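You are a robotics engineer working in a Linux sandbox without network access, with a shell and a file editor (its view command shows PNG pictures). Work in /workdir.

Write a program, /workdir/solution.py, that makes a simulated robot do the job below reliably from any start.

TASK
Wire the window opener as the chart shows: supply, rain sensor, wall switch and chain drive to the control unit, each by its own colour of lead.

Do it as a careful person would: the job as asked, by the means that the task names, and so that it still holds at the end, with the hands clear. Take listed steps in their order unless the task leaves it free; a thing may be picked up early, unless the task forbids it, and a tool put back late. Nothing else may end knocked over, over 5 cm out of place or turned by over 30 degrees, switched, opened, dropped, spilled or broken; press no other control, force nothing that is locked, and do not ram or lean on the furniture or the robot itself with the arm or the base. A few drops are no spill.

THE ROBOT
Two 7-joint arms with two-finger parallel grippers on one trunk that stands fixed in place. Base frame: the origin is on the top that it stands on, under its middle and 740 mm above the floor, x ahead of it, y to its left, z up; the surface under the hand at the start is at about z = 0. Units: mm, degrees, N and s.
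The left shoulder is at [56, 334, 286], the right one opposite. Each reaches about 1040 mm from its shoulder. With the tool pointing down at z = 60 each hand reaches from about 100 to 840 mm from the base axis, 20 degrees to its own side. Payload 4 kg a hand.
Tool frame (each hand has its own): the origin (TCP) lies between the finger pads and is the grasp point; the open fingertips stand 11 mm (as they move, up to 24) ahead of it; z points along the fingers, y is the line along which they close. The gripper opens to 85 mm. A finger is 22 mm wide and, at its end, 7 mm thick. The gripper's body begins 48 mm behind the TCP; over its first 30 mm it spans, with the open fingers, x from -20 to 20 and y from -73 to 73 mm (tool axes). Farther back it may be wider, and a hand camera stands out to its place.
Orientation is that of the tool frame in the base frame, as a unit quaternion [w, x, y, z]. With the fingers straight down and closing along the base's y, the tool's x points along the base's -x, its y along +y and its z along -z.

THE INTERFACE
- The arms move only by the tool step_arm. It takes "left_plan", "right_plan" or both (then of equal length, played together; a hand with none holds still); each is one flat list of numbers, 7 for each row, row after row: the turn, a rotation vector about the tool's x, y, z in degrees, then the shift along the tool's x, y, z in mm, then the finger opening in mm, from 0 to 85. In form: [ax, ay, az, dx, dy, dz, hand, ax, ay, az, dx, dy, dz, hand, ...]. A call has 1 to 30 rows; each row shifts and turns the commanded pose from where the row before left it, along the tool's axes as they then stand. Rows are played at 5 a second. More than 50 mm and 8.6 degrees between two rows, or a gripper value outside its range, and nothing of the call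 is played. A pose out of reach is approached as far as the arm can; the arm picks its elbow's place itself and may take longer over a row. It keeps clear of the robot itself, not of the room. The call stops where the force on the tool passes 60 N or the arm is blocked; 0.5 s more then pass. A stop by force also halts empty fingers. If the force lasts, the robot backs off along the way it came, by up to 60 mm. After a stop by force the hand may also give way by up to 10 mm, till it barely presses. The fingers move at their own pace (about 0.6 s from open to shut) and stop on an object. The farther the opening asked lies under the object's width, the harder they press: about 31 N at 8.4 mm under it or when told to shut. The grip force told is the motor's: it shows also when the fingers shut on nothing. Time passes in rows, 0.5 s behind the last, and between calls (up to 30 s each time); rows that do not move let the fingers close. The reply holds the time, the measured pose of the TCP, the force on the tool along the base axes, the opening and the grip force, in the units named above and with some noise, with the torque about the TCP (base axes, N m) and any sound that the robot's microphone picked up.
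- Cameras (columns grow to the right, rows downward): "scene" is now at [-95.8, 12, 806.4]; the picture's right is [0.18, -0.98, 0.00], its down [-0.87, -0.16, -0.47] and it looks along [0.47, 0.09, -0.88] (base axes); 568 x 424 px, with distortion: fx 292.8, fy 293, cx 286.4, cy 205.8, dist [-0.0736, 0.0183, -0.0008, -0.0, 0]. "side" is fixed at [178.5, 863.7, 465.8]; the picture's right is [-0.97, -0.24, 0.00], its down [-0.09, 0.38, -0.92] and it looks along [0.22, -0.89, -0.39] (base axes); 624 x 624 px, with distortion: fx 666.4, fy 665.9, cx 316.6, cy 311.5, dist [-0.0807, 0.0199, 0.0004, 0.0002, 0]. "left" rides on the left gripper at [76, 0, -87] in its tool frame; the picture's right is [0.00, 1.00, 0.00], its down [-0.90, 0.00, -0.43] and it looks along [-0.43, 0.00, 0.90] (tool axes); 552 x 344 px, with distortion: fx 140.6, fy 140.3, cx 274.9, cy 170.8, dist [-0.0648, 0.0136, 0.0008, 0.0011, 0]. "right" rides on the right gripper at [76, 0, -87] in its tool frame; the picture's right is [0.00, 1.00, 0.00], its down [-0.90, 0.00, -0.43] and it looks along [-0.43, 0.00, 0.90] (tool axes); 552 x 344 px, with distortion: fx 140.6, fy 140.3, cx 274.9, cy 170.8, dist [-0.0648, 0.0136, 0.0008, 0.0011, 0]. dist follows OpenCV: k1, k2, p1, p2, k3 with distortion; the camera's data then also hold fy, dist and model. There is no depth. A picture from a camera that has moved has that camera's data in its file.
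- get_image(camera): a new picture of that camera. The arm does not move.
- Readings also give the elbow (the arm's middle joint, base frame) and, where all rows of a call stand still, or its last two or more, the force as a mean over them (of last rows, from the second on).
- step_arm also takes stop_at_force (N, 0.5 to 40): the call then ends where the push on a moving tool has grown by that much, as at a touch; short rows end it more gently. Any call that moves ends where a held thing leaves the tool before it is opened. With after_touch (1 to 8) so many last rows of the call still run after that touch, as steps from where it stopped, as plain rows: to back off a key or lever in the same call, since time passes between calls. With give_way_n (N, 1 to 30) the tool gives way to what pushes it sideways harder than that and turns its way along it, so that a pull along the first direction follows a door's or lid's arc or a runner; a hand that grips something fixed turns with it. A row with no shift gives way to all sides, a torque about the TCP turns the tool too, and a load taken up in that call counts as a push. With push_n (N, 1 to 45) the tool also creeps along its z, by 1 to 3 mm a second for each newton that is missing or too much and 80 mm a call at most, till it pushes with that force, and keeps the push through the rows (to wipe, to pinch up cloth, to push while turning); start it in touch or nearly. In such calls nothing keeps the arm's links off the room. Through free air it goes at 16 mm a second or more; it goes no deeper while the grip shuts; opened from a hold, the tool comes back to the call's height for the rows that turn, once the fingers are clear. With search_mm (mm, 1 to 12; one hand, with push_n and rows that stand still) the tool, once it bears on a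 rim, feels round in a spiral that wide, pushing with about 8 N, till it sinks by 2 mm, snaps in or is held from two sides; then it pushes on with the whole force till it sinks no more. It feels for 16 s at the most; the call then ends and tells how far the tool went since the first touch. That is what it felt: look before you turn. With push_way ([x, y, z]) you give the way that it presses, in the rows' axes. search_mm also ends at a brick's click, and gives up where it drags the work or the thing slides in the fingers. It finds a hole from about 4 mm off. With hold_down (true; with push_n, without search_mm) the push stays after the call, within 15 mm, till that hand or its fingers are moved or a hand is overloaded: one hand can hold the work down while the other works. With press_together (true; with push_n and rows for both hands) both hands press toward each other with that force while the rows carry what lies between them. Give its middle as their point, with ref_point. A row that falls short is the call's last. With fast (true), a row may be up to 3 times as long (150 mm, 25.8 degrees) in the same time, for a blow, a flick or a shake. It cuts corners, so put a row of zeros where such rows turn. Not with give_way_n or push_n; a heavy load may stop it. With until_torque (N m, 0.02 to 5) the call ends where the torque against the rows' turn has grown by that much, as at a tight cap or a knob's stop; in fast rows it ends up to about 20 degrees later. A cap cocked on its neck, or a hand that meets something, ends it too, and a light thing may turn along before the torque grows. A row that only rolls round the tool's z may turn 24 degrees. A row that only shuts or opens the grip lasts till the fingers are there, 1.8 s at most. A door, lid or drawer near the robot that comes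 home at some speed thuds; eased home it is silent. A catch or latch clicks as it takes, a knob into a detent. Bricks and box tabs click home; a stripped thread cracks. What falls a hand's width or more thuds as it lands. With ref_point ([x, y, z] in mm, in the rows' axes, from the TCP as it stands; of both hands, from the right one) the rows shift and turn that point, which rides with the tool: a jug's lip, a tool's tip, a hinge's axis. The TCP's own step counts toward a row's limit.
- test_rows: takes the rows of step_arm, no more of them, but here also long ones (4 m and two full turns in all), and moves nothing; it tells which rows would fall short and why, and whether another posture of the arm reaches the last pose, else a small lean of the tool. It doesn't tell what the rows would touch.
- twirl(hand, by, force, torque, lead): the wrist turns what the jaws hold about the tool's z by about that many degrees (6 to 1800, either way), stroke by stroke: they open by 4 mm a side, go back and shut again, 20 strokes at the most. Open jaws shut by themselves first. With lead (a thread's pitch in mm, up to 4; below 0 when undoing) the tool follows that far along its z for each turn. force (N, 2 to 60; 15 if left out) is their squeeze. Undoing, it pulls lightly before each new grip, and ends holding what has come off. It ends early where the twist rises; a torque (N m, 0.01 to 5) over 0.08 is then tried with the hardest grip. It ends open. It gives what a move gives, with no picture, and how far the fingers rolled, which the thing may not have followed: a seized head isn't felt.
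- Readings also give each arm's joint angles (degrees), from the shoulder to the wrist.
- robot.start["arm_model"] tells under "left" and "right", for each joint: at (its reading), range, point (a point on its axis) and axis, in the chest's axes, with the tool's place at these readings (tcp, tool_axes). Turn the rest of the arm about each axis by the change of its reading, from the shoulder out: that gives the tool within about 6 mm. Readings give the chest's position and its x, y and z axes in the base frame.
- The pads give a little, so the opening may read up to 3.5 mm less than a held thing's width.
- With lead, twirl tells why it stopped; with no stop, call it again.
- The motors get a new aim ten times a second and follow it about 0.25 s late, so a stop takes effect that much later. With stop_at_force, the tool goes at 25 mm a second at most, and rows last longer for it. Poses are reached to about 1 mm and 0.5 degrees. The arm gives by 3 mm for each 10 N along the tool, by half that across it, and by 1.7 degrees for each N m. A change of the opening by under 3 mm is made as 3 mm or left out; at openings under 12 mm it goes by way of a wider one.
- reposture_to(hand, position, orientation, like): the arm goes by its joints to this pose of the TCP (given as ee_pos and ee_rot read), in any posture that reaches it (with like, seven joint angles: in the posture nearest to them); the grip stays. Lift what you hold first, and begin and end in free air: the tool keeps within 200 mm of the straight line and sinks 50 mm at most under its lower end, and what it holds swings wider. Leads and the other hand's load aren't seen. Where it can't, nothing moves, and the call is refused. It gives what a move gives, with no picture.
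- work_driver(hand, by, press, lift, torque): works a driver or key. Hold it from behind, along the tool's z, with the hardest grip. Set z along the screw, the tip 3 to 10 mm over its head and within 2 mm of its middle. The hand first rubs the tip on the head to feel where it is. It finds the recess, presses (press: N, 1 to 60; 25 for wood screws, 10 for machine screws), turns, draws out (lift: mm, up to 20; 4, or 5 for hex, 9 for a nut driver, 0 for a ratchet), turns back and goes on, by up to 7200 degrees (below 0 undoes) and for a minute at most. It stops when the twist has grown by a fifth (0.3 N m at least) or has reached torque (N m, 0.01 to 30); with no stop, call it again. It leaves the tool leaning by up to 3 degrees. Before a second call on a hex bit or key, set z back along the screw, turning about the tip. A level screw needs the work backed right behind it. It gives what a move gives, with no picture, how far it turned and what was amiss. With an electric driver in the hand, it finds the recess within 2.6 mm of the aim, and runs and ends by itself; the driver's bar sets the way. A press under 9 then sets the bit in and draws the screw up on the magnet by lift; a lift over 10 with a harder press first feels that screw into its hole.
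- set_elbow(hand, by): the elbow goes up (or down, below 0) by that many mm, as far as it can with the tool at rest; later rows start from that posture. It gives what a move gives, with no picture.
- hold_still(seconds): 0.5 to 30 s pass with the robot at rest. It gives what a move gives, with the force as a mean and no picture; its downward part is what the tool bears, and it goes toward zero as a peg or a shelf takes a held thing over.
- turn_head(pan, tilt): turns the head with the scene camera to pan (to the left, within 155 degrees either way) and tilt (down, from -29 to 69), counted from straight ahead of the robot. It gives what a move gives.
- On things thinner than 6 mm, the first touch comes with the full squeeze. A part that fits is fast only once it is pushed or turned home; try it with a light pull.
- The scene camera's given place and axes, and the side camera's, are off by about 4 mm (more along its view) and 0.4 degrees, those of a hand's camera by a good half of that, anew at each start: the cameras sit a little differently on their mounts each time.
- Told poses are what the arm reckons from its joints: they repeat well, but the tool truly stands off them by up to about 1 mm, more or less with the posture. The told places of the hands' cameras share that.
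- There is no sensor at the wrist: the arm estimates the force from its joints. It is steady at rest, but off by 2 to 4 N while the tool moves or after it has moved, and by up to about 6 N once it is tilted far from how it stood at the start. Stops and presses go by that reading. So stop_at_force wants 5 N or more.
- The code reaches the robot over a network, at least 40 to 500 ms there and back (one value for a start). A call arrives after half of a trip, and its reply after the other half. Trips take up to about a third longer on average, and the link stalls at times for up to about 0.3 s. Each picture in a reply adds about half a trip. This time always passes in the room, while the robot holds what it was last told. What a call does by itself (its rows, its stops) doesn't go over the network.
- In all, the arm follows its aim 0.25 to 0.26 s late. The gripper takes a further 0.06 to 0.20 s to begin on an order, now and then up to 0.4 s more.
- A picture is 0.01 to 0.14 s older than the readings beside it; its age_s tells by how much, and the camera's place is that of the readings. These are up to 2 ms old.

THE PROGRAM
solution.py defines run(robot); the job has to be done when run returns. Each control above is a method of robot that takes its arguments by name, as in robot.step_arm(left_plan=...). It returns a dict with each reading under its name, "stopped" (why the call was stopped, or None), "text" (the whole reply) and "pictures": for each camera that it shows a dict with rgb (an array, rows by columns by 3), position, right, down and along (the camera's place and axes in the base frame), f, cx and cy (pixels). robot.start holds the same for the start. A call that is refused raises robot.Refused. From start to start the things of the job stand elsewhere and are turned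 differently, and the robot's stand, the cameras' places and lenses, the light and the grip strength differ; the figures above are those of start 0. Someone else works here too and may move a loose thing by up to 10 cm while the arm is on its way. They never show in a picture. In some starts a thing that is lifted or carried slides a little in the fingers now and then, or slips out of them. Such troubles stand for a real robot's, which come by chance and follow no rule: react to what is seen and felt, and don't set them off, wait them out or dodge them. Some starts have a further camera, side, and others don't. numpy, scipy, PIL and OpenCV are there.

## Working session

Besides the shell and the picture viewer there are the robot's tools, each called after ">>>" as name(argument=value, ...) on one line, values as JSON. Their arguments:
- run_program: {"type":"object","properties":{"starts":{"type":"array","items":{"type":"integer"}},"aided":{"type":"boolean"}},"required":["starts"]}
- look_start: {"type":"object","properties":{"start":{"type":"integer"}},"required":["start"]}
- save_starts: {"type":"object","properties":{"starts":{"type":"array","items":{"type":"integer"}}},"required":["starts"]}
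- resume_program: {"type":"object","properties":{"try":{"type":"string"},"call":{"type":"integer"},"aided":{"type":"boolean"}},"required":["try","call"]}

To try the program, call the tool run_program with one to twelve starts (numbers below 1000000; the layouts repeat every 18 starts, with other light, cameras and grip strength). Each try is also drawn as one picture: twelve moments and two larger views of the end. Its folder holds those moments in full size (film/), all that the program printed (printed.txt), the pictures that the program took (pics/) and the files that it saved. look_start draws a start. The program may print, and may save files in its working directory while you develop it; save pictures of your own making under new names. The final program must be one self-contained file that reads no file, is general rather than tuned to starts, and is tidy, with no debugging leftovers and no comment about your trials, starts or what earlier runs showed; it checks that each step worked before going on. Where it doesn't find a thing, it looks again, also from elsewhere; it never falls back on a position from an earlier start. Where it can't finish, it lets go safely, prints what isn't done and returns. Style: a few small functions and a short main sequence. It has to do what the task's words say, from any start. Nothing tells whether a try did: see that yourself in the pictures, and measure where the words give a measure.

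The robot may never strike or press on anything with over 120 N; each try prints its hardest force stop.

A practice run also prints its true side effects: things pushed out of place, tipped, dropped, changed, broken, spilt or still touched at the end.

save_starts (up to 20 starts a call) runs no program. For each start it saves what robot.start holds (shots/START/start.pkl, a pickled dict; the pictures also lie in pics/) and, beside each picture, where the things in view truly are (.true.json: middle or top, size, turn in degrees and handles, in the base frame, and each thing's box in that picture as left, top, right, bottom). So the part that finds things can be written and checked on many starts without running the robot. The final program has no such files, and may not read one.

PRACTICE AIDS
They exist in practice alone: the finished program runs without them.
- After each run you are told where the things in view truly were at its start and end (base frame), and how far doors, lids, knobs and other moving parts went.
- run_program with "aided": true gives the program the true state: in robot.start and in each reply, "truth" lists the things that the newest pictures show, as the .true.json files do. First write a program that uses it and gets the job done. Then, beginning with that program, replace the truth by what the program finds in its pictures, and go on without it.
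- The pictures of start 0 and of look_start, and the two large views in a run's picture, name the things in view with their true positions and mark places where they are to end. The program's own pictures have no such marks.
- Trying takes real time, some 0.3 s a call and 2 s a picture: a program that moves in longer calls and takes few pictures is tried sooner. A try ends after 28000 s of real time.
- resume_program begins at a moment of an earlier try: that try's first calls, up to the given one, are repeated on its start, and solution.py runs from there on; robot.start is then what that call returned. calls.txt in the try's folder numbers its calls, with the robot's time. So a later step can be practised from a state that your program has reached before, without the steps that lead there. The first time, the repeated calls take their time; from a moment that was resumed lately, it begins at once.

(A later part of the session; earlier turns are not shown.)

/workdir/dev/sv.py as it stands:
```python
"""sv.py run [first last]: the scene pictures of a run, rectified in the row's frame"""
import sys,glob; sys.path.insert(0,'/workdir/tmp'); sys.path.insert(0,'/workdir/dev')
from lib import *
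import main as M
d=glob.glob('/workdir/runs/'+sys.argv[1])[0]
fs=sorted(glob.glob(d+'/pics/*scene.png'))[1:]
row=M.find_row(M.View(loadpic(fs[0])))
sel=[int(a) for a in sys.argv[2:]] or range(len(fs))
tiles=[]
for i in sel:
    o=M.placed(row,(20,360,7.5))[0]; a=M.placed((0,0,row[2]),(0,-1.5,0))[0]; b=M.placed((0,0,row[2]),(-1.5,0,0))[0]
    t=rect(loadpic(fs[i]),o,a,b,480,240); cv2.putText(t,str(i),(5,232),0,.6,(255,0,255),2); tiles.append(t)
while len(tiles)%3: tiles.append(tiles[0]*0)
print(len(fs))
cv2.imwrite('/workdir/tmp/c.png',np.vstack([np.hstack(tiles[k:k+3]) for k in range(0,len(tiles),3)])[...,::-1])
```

>>> run_program(starts=[8,14,2,7], aided=true)

```text
start 8: the program ran to its end; ended at 633 s after 326 calls; force stops 0; side effects: none; picture: runs/010_start8/film.png
truly, at the start (base frame, mm): red lead middle [238.0, 297.0, 3.0]; red plug middle [211.0, 167.0, 8.0], turned -95.0 degrees; red plug middle [259.0, 166.0, 8.0], turned -90.0 degrees; blue lead middle [321.0, 145.0, 3.0]; blue plug middle [283.0, 16.0, 8.0], turned -78.0 degrees; blue plug middle [331.0, 10.0, 8.0], turned 88.0 degrees; yellow lead middle [398.0, -298.0, 3.0]; yellow plug middle [363.0, -170.0, 8.0], turned -79.0 degrees; yellow plug middle [411.0, -162.0, 8.0], turned -42.0 degrees; black lead middle [232.0, -183.0, 3.0]; black plug middle [199.0, -55.0, 8.0], turned -106.0 degrees; black plug middle [247.0, -51.0, 8.0], turned -83.0 degrees
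truly, at the end (base frame, mm): red lead middle [306.0, 196.0, 17.0]; red plug middle [425.0, 87.0, 38.0], turned 154.0 degrees; red plug middle [425.0, 300.0, 38.0], turned -162.0 degrees; blue lead middle [299.0, 115.0, 18.0]; blue plug middle [427.0, 39.0, 38.0], turned 54.0 degrees; blue plug middle [427.0, 185.0, 38.0], turned -139.0 degrees; yellow lead middle [311.0, -82.0, 18.0]; yellow plug middle [427.0, -150.0, 38.0], turned 64.0 degrees; yellow plug middle [427.0, -9.0, 38.0], turned 80.0 degrees; black lead middle [303.0, -157.0, 18.0]; black plug middle [424.0, -57.0, 38.0], turned -148.0 degrees; black plug middle [425.0, -255.0, 38.0], turned -50.0 degrees
wall switch: the plug did not snap in

start 14: the program ran to its end; ended at 1358 s after 677 calls; force stops 0; side effects: none; picture: runs/010_start14/film.png
truly, at the start (base frame, mm): red lead middle [229.0, 299.0, 3.0]; red plug middle [233.0, 166.0, 8.0], turned -81.0 degrees; red plug middle [280.0, 177.0, 8.0], turned -76.0 degrees; blue lead middle [349.0, 306.0, 3.0]; blue plug middle [356.0, 171.0, 8.0], turned -59.0 degrees; blue plug middle [402.0, 182.0, 8.0], turned -86.0 degrees; yellow lead middle [359.0, -277.0, 3.0]; yellow plug middle [361.0, -142.0, 8.0], turned -101.0 degrees; yellow plug middle [408.0, -151.0, 8.0], turned -96.0 degrees; black lead middle [258.0, -156.0, 3.0]; black plug middle [225.0, -27.0, 8.0], turned -107.0 degrees; black plug middle [273.0, -24.0, 8.0], turned -83.0 degrees; tape roll middle [670.0, -520.0, 20.0], turned -90.0 degrees
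truly, at the end (base frame, mm): red lead middle [340.0, 146.0, 29.0]; red plug middle [424.0, 87.0, 37.0], turned -139.0 degrees; red plug middle [425.0, 300.0, 38.0], turned -134.0 degrees; blue lead middle [312.0, 110.0, 16.0]; blue plug middle [427.0, 185.0, 38.0], turned 138.0 degrees; blue plug middle [427.0, 39.0, 39.0], turned -22.0 degrees; yellow lead middle [306.0, -103.0, 20.0]; yellow plug middle [427.0, -9.0, 38.0], turned -19.0 degrees; yellow plug middle [427.0, -150.0, 38.0], turned 41.0 degrees; black lead middle [304.0, -150.0, 19.0]; black plug middle [425.0, -57.0, 38.0], turned 111.0 degrees; black plug middle [425.0, -255.0, 38.0], turned -11.0 degrees
RAIN: the plug did not come up with the hand
RAIN: the fingers came down on something
RAIN: the plug is not where it was seen
RAIN: the plug is not where it was seen
RAIN: the plug did not come up with the hand
RAIN: the plug did not come up with the hand
RAIN: the plug did not come up with the hand
RAIN: the plug is not where it was seen
RAIN: the plug is not where it was seen
not done: the blue lead is not plugged into RAIN

start 2: the program ran to its end; ended at 645 s after 322 calls; force stops 0; side effects: none; picture: runs/010_start2/film.png
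truly, at the start (base frame, mm): red lead middle [210.0, 164.0, 3.0]; red plug middle [235.0, 33.0, 8.0], turned -72.0 degrees; red plug middle [279.0, 51.0, 8.0], turned -67.0 degrees; blue lead middle [375.0, 249.0, 3.0]; blue plug middle [336.0, 119.0, 8.0], turned -79.0 degrees; blue plug middle [384.0, 114.0, 8.0], turned -106.0 degrees; yellow lead middle [354.0, -184.0, 3.0]; yellow plug middle [321.0, -53.0, 8.0], turned -87.0 degrees; yellow plug middle [369.0, -49.0, 8.0], turned -82.0 degrees; black lead middle [207.0, -292.0, 3.0]; black plug middle [216.0, -159.0, 8.0], turned -125.0 degrees; black plug middle [263.0, -171.0, 8.0], turned -101.0 degrees
truly, at the end (base frame, mm): red lead middle [308.0, 202.0, 17.0]; red plug middle [425.0, 87.0, 38.0], turned -164.0 degrees; red plug middle [425.0, 300.0, 38.0], turned -94.0 degrees; blue lead middle [299.0, 116.0, 17.0]; blue plug middle [427.0, 39.0, 38.0], turned 45.0 degrees; blue plug middle [427.0, 185.0, 38.0], turned 175.0 degrees; yellow lead middle [299.0, -79.0, 18.0]; yellow plug middle [427.0, -9.0, 38.0], turned -21.0 degrees; yellow plug middle [427.0, -150.0, 38.0], turned -80.0 degrees; black lead middle [319.0, -156.0, 19.0]; black plug middle [425.0, -255.0, 38.0], turned 52.0 degrees; black plug middle [425.0, -57.0, 38.0], turned 63.0 degrees

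start 7: the program ran to its end; ended at 833 s after 349 calls; force stops 0; side effects: none; picture: runs/010_start7/film.png
truly, at the start (base frame, mm): red lead middle [172.0, 239.0, 3.0]; red plug middle [173.0, 107.0, 8.0], turned -82.0 degrees; red plug middle [220.0, 116.0, 8.0], turned -78.0 degrees; blue lead middle [376.0, 256.0, 3.0]; blue plug middle [311.0, 140.0, 8.0], turned -105.0 degrees; blue plug middle [355.0, 120.0, 8.0], turned -129.0 degrees; yellow lead middle [400.0, -223.0, 3.0]; yellow plug middle [342.0, -106.0, 8.0], turned -69.0 degrees; yellow plug middle [386.0, -86.0, 8.0], turned 5.0 degrees; black lead middle [279.0, -82.0, 3.0]; black plug middle [310.0, 47.0, 8.0], turned -134.0 degrees; black plug middle [354.0, 28.0, 8.0], turned -111.0 degrees
truly, at the end (base frame, mm): red lead middle [310.0, 184.0, 16.0]; red plug middle [424.0, 87.0, 38.0], turned 38.0 degrees; red plug middle [425.0, 300.0, 38.0], turned 137.0 degrees; blue lead middle [310.0, 123.0, 20.0]; blue plug middle [427.0, 185.0, 38.0], turned 125.0 degrees; blue plug middle [427.0, 39.0, 38.0], turned 111.0 degrees; yellow lead middle [299.0, -84.0, 18.0]; yellow plug middle [426.0, -9.0, 38.0], turned -92.0 degrees; yellow plug middle [427.0, -150.0, 38.0], turned 77.0 degrees; black lead middle [304.0, -157.0, 18.0]; black plug middle [425.0, -57.0, 38.0], turned -30.0 degrees; black plug middle [425.0, -255.0, 38.0], turned 52.0 degrees
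```

```bash
cd /workdir/dev; python3 sm.py '010_start14' '010_start8' '010_start7' '010_start2' | cut -c1-190; python3 sv.py 010_start14
```

```text
== 010_start14
     ([439.4 15.2 0.1],[-0.4 1.2 -2.8 -0.2 -0.2 -0.3],16)
     ([439.7 14.7 -0. ],[-1.4 1.4 -2.7 0.1 0.1 -0.1],17)
  53 supply r [-159  161  -77] -4,0,r0,t12,o24 in[ 2  0 21] mv1 g14.7/14.7 F19 snap
  75 POWER  r [-206  152  -78] -8,0,r0,t0,o24 in[ 9  0 17] mv1 g14.7/15.2 F22 snap
 102 rain s r [-37 167 -76] -4,0,r16,t12,o24 in[ 4  2 26] mv1 g16.3/16.3 F4 lay
 123 rain s l [-84 158 -78] -4,0,r0,t12,o24 in[ 6  0 20] mv1 g14.7/14.7 F19 snap
 150 RAIN   l [-149  124  -93] -8,0,r-8,t12,o24 in[10  0 23] mv1 g15.2/15.2 F18 snap
 175 RAIN   l [-19  23   4] -8,0,r0,t12,o24 in[20  1 -8] mv1 g14.7/14.7 F3 <RAIN: the plug did not come up with the hand>
 217 RAIN   l [-26  24   0] -16,0,r0,t12,o24 <RAIN: the fingers came down on something>
 256  <RAIN: the plug is not where it was seen>
 288  <RAIN: the plug is not where it was seen>
 320 RAIN   l [-20  24   1] -50,0,r0,t12,o24 in[62  0  1] mv22 g2.3/2.3 F7 <RAIN: the plug did not come up with the hand>
 360 RAIN   l [-20  24  -1] -16,0,r0,t12,o24 in[30  0 -4] mv1 g7.6/7.6 F1 <RAIN: the plug did not come up with the hand>
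 404 RAIN   l [-22  24  -2] -4,0,r0,t12,o21 in[19  0 -8] mv1 g14.7/14.7 F2 <RAIN: the plug did not come up with the hand>
 444  <RAIN: the plug is not where it was seen>
 476  <RAIN: the plug is not where it was seen>
 508 wall s l [ -31 -168   78] -50,0,r-8,t12,o21 in[52  0 32] mv32 g2.1/2.1 F2 lay
 525 wall s r [ -94 -110   76] -50,0,r0,t12,o21 in[ 42 -23  28] mv35 g3.2/3.2 F1 lay
 541 wall s r [-98 -51  81] 16,0,r0,t12,o24 in[-13  -1  16] mv0 g15.2/15.2 F2 lay
 557 wall s r [-127  -14   88] 16,0,r0,t12,o24 in[-8  0  1] mv1 g14.7/14.7 F1 lay
 573 wall s r [-92 -27  77] -4,0,r0,t12,o21 in[ 6  0 19] mv1 g15.2/14.7 F22 snap
 598 SWITCH r [-131  -82   83] -4,0,r0,t12,o24 in[ 6  0 20] mv7 g15.2/14.7 F35 snap
 628 chain  r [-166  -40   92] 0,0,r0,t12,o21 in[ 1  0 19] mv1 g14.7/14.7 F18 snap
 652 MOTOR  r [-214  -47   83] -4,0,r0,t12,o24 in[ 5  0 20] mv1 g14.7/14.7 F20 snap
 677  <not done: the blue lead is not plugged into RAIN>
== 010_start8
     ([439.6 15.1 -0. ],[-1.5 0.7 1.4 0.4 -0.3 -0.3],14)
     ([439.9 15.3 0.1],[-2.8 0.1 -0.2 0. -0.1 -0.2],15)
  53 supply r [-182  152  -91] -4,180,r0,t-12,o24 in[-5  0 21] mv1 g14.8/15.3 F20 snap
  77 POWER  r [-229  152  -91] -4,180,r0,t-12,o24 in[-5  0 20] mv1 g14.8/15.3 F13 snap
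 100 rain s l [-108   -3  -96] -4,0,r0,t12,o24 in[ 6  0 21] mv1 g14.8/14.8 F14 snap
 124 RAIN   l [-151   35  -60] -4,0,r0,t12,o24 in[ 6  0 20] mv1 g15.3/14.8 F15 snap
 147 wall s r [ -28 -179   98] 16,0,r-24,t0,o24 in[-14  -2  25] mv1 g16.4/16.0 F5 lay
 163 wall s r [ -87 -166   87] -26,0,r0,t12,o24 in[37 10 23] mv2 g3.6/3.6 F3 lay
 179 wall s r [-96 -76  82] -26,0,r0,t12,o24 in[32  3 22] mv54 g7.6/7.6 F3 lay
 195 wall s r [-150  -39   32] 0,0,r0,t12,o24 in[ 2  0 17] mv7 g15.3/14.8 F49 search lay <wall switch: the plug did not snap in>
 233 wall s r [-103 -163   -8] -4,0,r0,t12,o24 in[ 6  1 20] mv1 g14.8/14.8 F3 snap
 257 SWITCH r [-164  -27  125] -4,0,r0,t12,o24 in[ 6 -1 20] mv1 g15.3/14.8 F3 snap
 278 chain  r [-196  -67   69] 0,0,r0,t12,o24 in[-1  0 18] mv1 g15.3/14.8 F22 snap
 302 MOTOR  l [-254  -70   87] -4,180,r0,t-12,o24 in[-5  0 20] mv1 g14.8/15.3 F10 snap
 326  
== 010_start7
     ([439.9 14.4 -0. ],[0.9 -3.1 2.9 -0. 0. -0.2],15)
     ([440. 15.5 -0. ],[-2.3 1.2 -0.1 -0.2 -0.1 -0. ],15)
  53 supply l [-220  101  -80] -8,0,r-8,t0,o24 in[ 8  1 19] mv1 g15.2/14.7 F19 snap
  77 rain s l [ -84  108 -113] -4,0,r0,t12,o24 in[ 6  0 20] mv1 g15.2/14.7 F2 lay
  96 rain s l [-134   84  -43] -4,0,r0,t12,o24 in[ 5  0 21] mv1 g15.2/15.2 F2 lay
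 115 POWER  r [-266   92  -89] -26,180,r0,t-12,o24 in[-26  -1  24] mv1 g8.8/8.8 F3 lay
 131 POWER  r [-198  112  -56] -4,0,r0,t12,o24 in[ 4  0 20] mv1 g14.7/15.2 F21 snap
 155 rain s l [-199   33  -24] -4,0,r0,t12,o24 in[ 5 -1 20] mv1 g14.7/14.7 F15 snap
 180 chain  r [-130   32   67] -4,0,r0,t12,o24 in[ 3  0 20] mv1 g15.2/14.7 F4 lay
 196 chain  r [-85  12  65] -4,0,r0,t12,o24 in[ 4  0 20] mv1 g14.7/14.7 F2 lay
 212 RAIN   l [-186   20 -108] -4,0,r0,t12,o24 in[ 6  0 20] mv1 g14.7/14.7 F14 snap
 235 wall s r [ -52 -103  115] -4,0,r-8,t12,o24 in[ 7 -1 25] mv1 g15.6/15.2 F18 snap
 260 chain  r [-128   -8   67] -4,0,r0,t12,o24 in[ 3 -1 20] mv1 g15.2/15.2 F2 lay
 276 SWITCH r [ -93 -113   52] -4,0,r0,t12,o24 in[ 5  0 22] mv1 g15.2/14.7 F9 snap
 297 chain  r [-199   -6   82] -4,0,r0,t12,o24 in[ 4 -1 20] mv1 g14.7/14.7 F21 snap
 323 MOTOR  r [-247  -15   90] -4,0,r0,t12,o24 in[ 4  0 20] mv1 g15.2/14.7 F14 snap
 349  
== 010_start2
     ([439.5 15.3 0. ],[0.4 0.4 3.6 0.2 0. 0. ],16)
     ([439.9 15.3 -0. ],[1.1 0.6 2.9 -0.2 0.1 0.1],16)
  53 supply l [-160   36  -69] -4,0,r0,t12,o24 in[ 4  0 20] mv1 g15.1/14.8 F18 snap
  76 rain s l [-103  106  -98] -4,0,r0,t12,o24 in[ 6  1 20] mv1 g14.8/14.8 F3 lay
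  92 rain s l [-110  146  -92] -4,0,r0,t12,o24 in[ 6  0 20] mv1 g14.8/14.8 F4 lay
 110 rain s l [-55 103 -96] -4,0,r0,t12,o24 in[ 6  0 20] mv1 g14.8/14.8 F4 lay
 127 POWER  l [-204   18  -76] -4,0,r0,t12,o24 in[ 4  0 22] mv1 g14.8/14.8 F15 snap
 152 rain s l [ -99   24 -104] -4,0,r0,t12,o24 in[ 7  0 20] mv1 g15.1/14.8 F22 snap
 179 RAIN   r [-171   85  -78] -4,0,r0,t12,o24 in[ 6  0 21] mv1 g14.8/14.8 F20 snap
 205 wall s r [-70 -67  94] -4,0,r-8,t12,o24 in[ 6  0 24] mv1 g14.8/14.8 F15 snap
 230 SWITCH r [-120  -90   72] -4,0,r0,t12,o24 in[ 6  0 20] mv1 g14.8/14.8 F15 snap
 254 chain  l [-243 -166   85] -4,180,r0,t-12,o24 in[-6  0 20] mv1 g15.1/14.8 F19 snap
 278 MOTOR  l [-179 -158   74] 16,0,r0,t12,o24 in[-17   0  15] mv1 g14.8/14.8 F5 lay
 294 MOTOR  r [ -98 -102   65] -4,0,r0,t12,o24 in[ 4  0 19] mv1 g14.8/14.8 F14 snap
 322  
24
```

View /workdir/tmp/c.png

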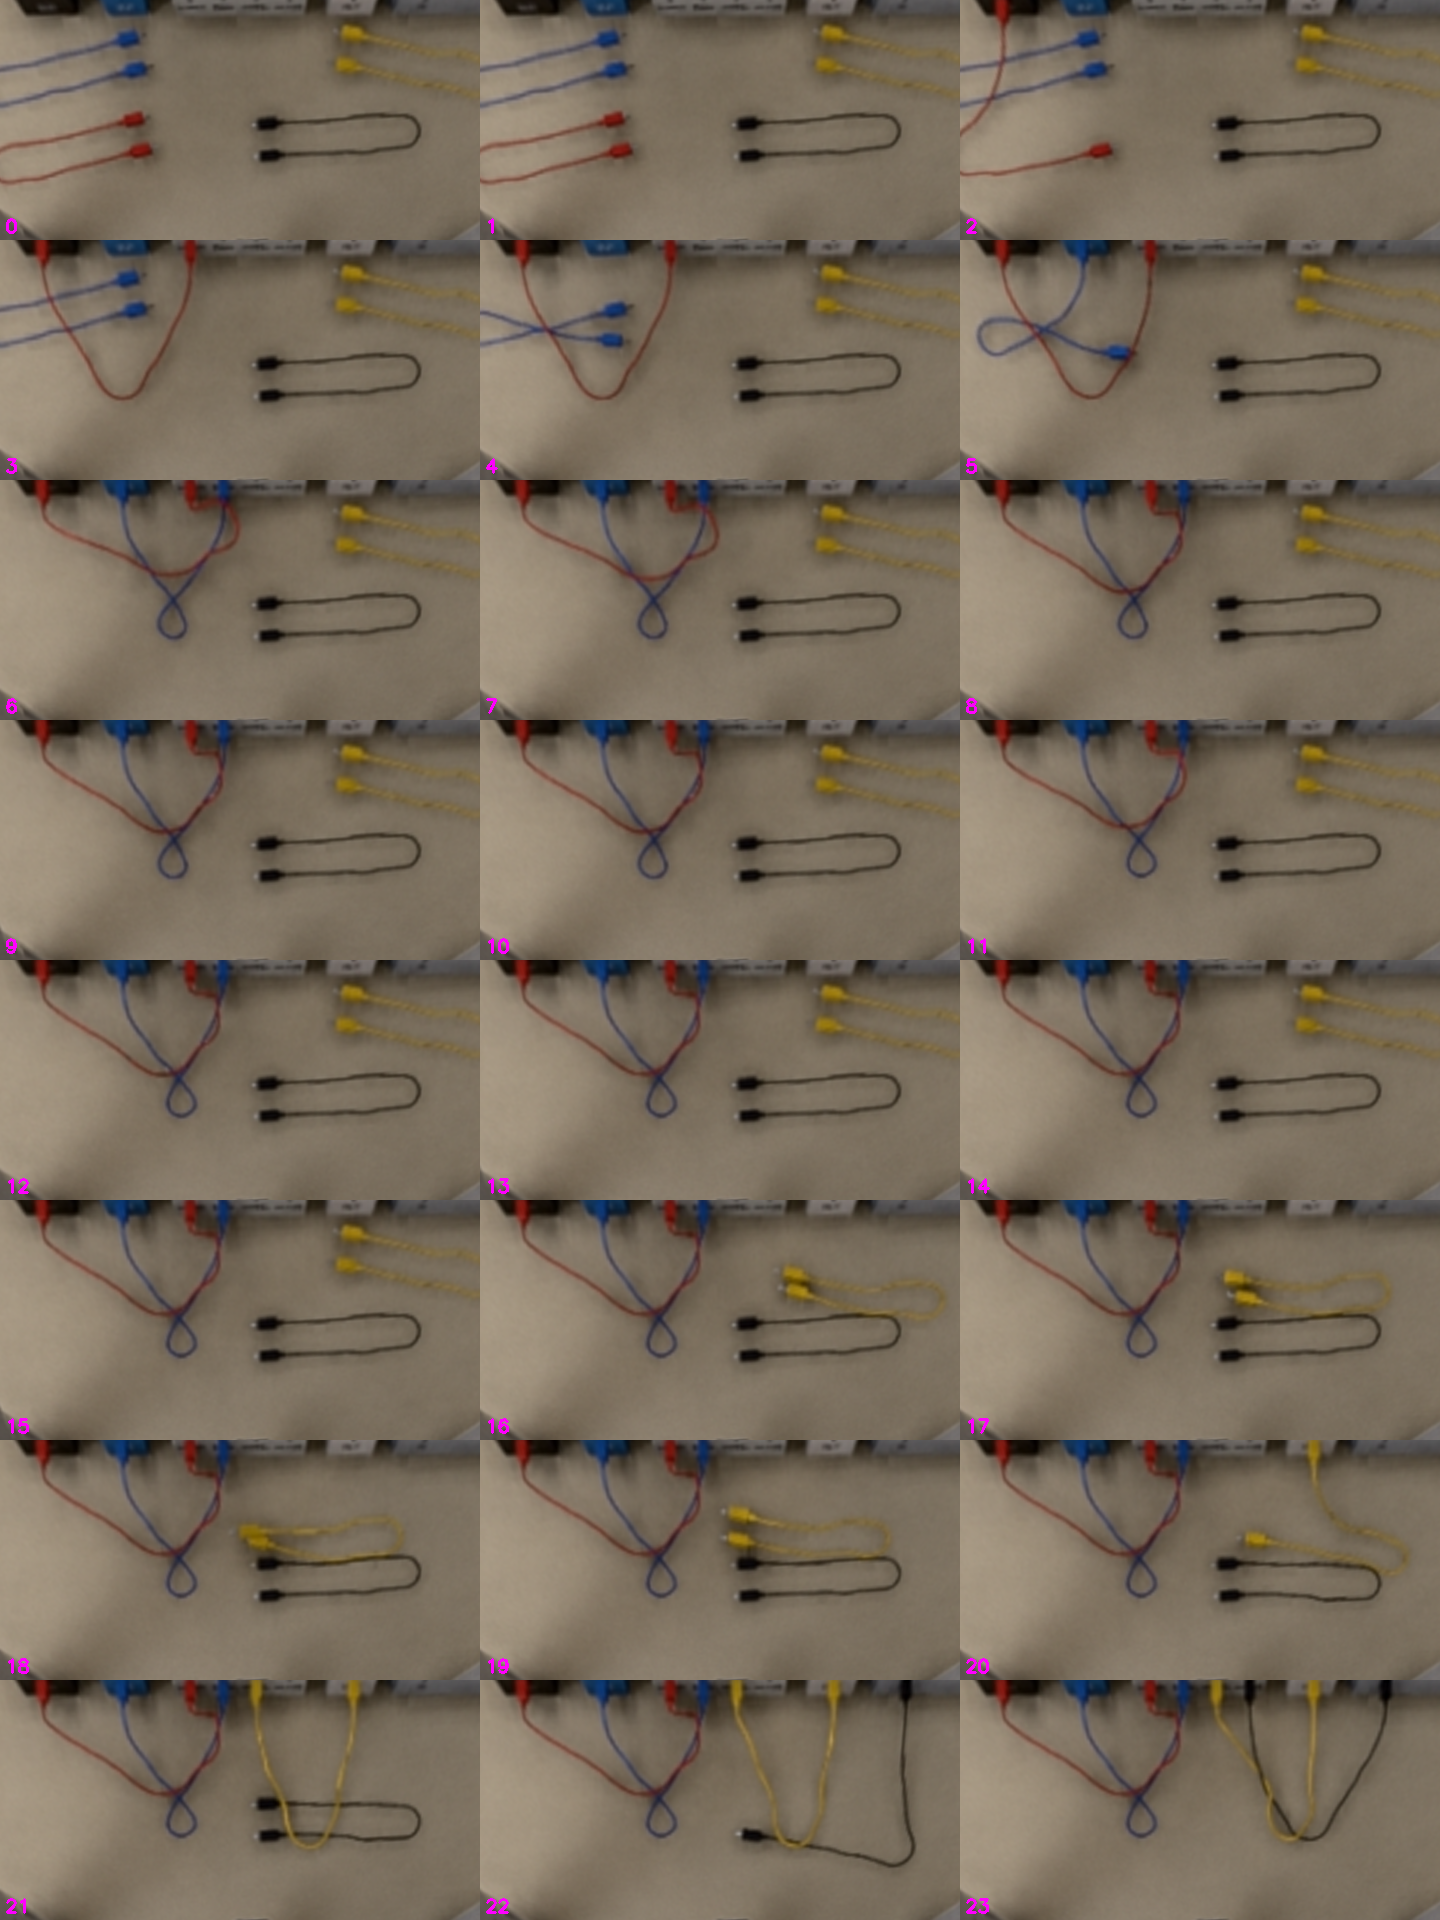

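```bash
cd /workdir/runs; sed -n '/^195 /,/^222 /p' 010_start8/log.txt | grep -v find_plugs | cut -c1-200; echo; sed -n '/^608 /,/^625 /p' 010_start14/log.txt | grep -v find_plugs | cut -c1-200
```

```text
195 t0 get_i scene red[425, 87, 38] red[425, 300, 38] blu[427, 39, 38] blu[427, 185, 38] yel[292, -23, 10] yel[271, 2, 12] bla[199, -55, 8] bla[246, -51, 8]
# open_sockets () -> (wall switch,SWITCH,chain drive,MOTOR)
# plan ((left,right),[-150. -40. 36.1],wall switch) -> (right,G(-4,0,r0,t12,o24,d19.7))
196 t387 step_ r n14 [263.1 -44.8 133.5 35.9 -0.3 11.8] F[2 0 1] g23.7
197 t388 step_ r n1 [264. -46. 134.6 35.8 -0.2 12.1] F[0 0 0] g23.7
198 t0 get_i right
# inspect (right,G(-4,0,r0,t12,o24,d19.7),[-150. -40. 36.1],yellow) -> ([-150.2 -39.3 32.4],.)
# plan ((right),[-150.2 -39.3 32.4],wall switch,.) -> (right,G(0,0,r0,t12,o24,d19.7))
199 t389 step_ r n1 [286.4 -25.8 119.7 32.5 0.1 11.5] F[0 0 2] g23.7
200 t390 step_ r n1 [286. -26.4 119.1 32.5 0.1 11.6] F[0 0 2] g23.7
201 t391 step_ r n1 [286.5 -26.3 120.2 32.6 -0.2 12.1] F[0 1 1] g23.7
202 t392 step_ r n1 [286.3 -26.2 120.2 32.6 -0.2 12.1] F[0 1 1] g23.7
203 t393 step_ r n4 [286. -26. 66.9 32.4 -0.2 12. ] F[2 1 0] g23.7
204 t394 step_ r n1 [285.9 -26.1 66.7 32.6 -0.2 12.1] F[2 1 0] g23.7
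205 t398 step_ r n20 [286.3 -25.7 26. 32.3 0.3 11.9] F[1 1 2] g23.7 stop_at_force
206 t399 step_ r n2 [286.2 -25.9 26.3 32.3 0.3 11.9] F[0 0 3] g15.3 in[2.1 0.2 17.1]
207 t402 step_ r n7 [287.1 -25.5 81.2 32.3 0.2 12. ] F[0 0 0] g15.3 in[2. 0.6 17. ] stop_at_force
# pick (right,G(0,0,r0,t12,o24,d19.7),[-150.2 -39.3 32.4]) -> G(0,0,r0,t12,o24,d19.2)
208 t409 step_ r n14 [382.8 -150.8 80.6 -0.1 0. 11.6] F[2 1 1] g15.3 in[2. 0.2 16.3] stop_at_force
209 t410 step_ r n3 [382.8 -149.7 57.4 -0.1 0. 12. ] F[0 1 3] g15.3 in[1.7 0.3 17.1]
210 t411 step_ r n3 [403.6 -149.6 56.8 0.3 -0. 12. ] F[-2 1 1] g15.3 in[2. 0.4 16.6]
211 t412 step_ r n1 [403.5 -149.4 57.1 0.5 -0. 12. ] F[-2 1 0] g15.3 in[2. 0.6 16.9]
212 t415 step_ r n24 [408.6 -149.5 58. 0.5 -0. 11.8] F[0 2 2] g15.3 in[2. 0.5 16.8] stop_at_force stopped in row 13 (right): force
213 t422 step_ r n5 [412.8 -149.9 59.7 0.5 0.6 10. ] F[-1 1 1] g15.3 in[2.4 0.3 16.4] push_n,search_mm,push_way the right tool went since the first touch: [4.1, -0.7, 2.0] / stopped in row 5 (right): 
214 t424 step_ r n5 [412.8 -149.9 59.8 0.6 0.6 9.9] F[-9 1 3] g15.3 in[2.4 0.3 16.5]
215 t425 step_ r n5 [413. -149.9 59.8 0.7 0.5 9.3] F[-15 1 6] g15.3 in[2.4 0.3 16.4]
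216 t427 step_ r n5 [413.3 -149.9 59.8 0.7 0.4 8.8] F[-21 3 6] g15.3 in[2.2 0.3 16.3]
217 t428 step_ r n5 [413.5 -149.8 60.1 0.9 0.3 8.1] F[-27 3 8] g15.3 in[2.2 0.4 16.6]
218 t430 step_ r n5 [414.6 -150.4 59.3 1.3 0.3 7.8] F[-31 2 7] g15.3 in[1.1 0.7 16.6]
219 t432 step_ r n5 [425.8 -150.3 56.5 0.8 0.4 8.4] F[-18 3 -4] g14.8 in[-4.3 -0.2 17.1]
220 t433 step_ r n5 [426. -150.2 56.6 0.8 0.3 8.1] F[-23 2 -2] g14.8 in[-4.5 -0.1 17.1]
221 t435 step_ r n5 [426.1 -150.2 56.6 0.9 0.2 7.9] F[-30 4 0] g14.8 in[-4.5 -0.2 17.1]
222 t436 step_ r n5 [426.3 -150.1 56.7 0.9 -0.1 7.3] F[-37 4 3] g14.8 in[-4.5 -0.2 17.3]

608 t1210 step_ r n7 [307.8 -75.6 81.2 83.5 0.2 12. ] F[0 0 -1] g15.2 in[5.5 0.2 20.8] stop_at_force
# pick (right,G(-4,0,r0,t12,o24,d19.7),[-130.7 -82.5 83. ]) -> G(-4,0,r0,t12,o24,d19.2)
609 t1215 step_ r n12 [378.9 -9.2 81.8 -0.2 0.1 12. ] F[0 0 -2] g14.7 in[5.7 -0.2 21.5] stop_at_force
610 t1216 step_ r n3 [378.7 -9.9 57.2 -0.1 0.1 12. ] F[-1 0 -1] g14.7 in[5.1 -0.9 20.7]
611 t1218 step_ r n2 [398.6 -8.7 56.3 -0.1 -0.3 12. ] F[0 -1 -2] g14.7 in[5.2 0.2 20.8]
612 t1218 step_ r n1 [398.4 -8.7 56.4 -0. -0.3 12.1] F[0 -1 -2] g14.7 in[5.3 0.2 21. ]
613 t1223 step_ r n24 [410.7 -9.3 55.8 -0.1 -0.6 11.5] F[-2 2 -2] g14.7 in[5.2 -0.5 21.3] stop_at_force stopped in row 20 (right): force
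614 t1225 step_ r n5 [410.7 -9.3 55.9 -0.1 -0.7 11.4] F[-8 1 -2] g14.7 in[5.4 -0.5 20.4]
615 t1227 step_ r n5 [410.8 -9.2 56. 0. -0.8 11.1] F[-16 -1 2] g14.7 in[5.4 -0.5 20.4]
616 t1228 step_ r n5 [411.5 -9.3 56.2 0.2 -0.7 10.9] F[-22 -2 5] g14.7 in[5.7 -0.5 20.6]
617 t1230 step_ r n5 [412.4 -9.2 56.5 0.3 -0.8 10.4] F[-26 -2 6] g14.7 in[5.9 -0.4 20.9]
618 t1232 step_ r n5 [413.3 -9.3 56.5 0.5 -0.8 10.2] F[-30 -1 8] g14.7 in[5.1 -0.5 20.7]
619 t1234 step_ r n5 [414.1 -9.3 56.5 0.6 -0.9 9.6] F[-33 -1 8] g14.7 in[5.5 -0.5 20.7]
620 t1235 step_ r n5 [415.3 -9.3 56.5 0.6 -1.1 9.2] F[-34 1 8] g14.7 in[4.5 -0.6 20.5]
621 t1237 step_ r n5 [416.9 -9.4 56.1 0.7 -1.2 8.7] F[-35 2 7] g14.7 in[3.1 -0.7 19.8]
622 t1239 step_ r n5 [425.4 -9.3 56. 0.3 -0.9 9.3] F[-32 1 5] g14.7 in[-1.3 -0.6 18. ] heard: snap
623 t1241 step_ r n6 [424.7 -9.3 55.4 0.2 -0.5 10.9] F[-12 0 0] g14.7 in[-1.2 -0.4 18.5]
# insert (right,G(-4,0,r0,t12,o24,d19.2),SWITCH) -> None
624 t1242 step_ r n2 [424.8 -9.4 55.5 0.1 -0.5 10.9] F[0 2 -2] g23.9
625 t1244 step_ r n4 [430.1 -9.6 137.1 0.2 -0.4 11.8] F[0 1 -1] g23.9
```

```bash
cd /workdir/dev; python3 sv.py 010_start8 5 6 7 8 9 10; cp ../tmp/c.png ../tmp/c1.png; python3 sv.py 010_start2 2 3 4 5 6 7 10 11 12;  cp ../tmp/c.png ../tmp/c2.png;python3 sv.py 010_start7 2 4 5 7 9 11; python3 -c "
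import cv2,numpy as np
cv2.imwrite('/workdir/tmp/c.png',np.vstack([cv2.imread('/workdir/tmp/c%s.png'%k) for k in ('1','2','')]))"
```

```text
14
14
16
```

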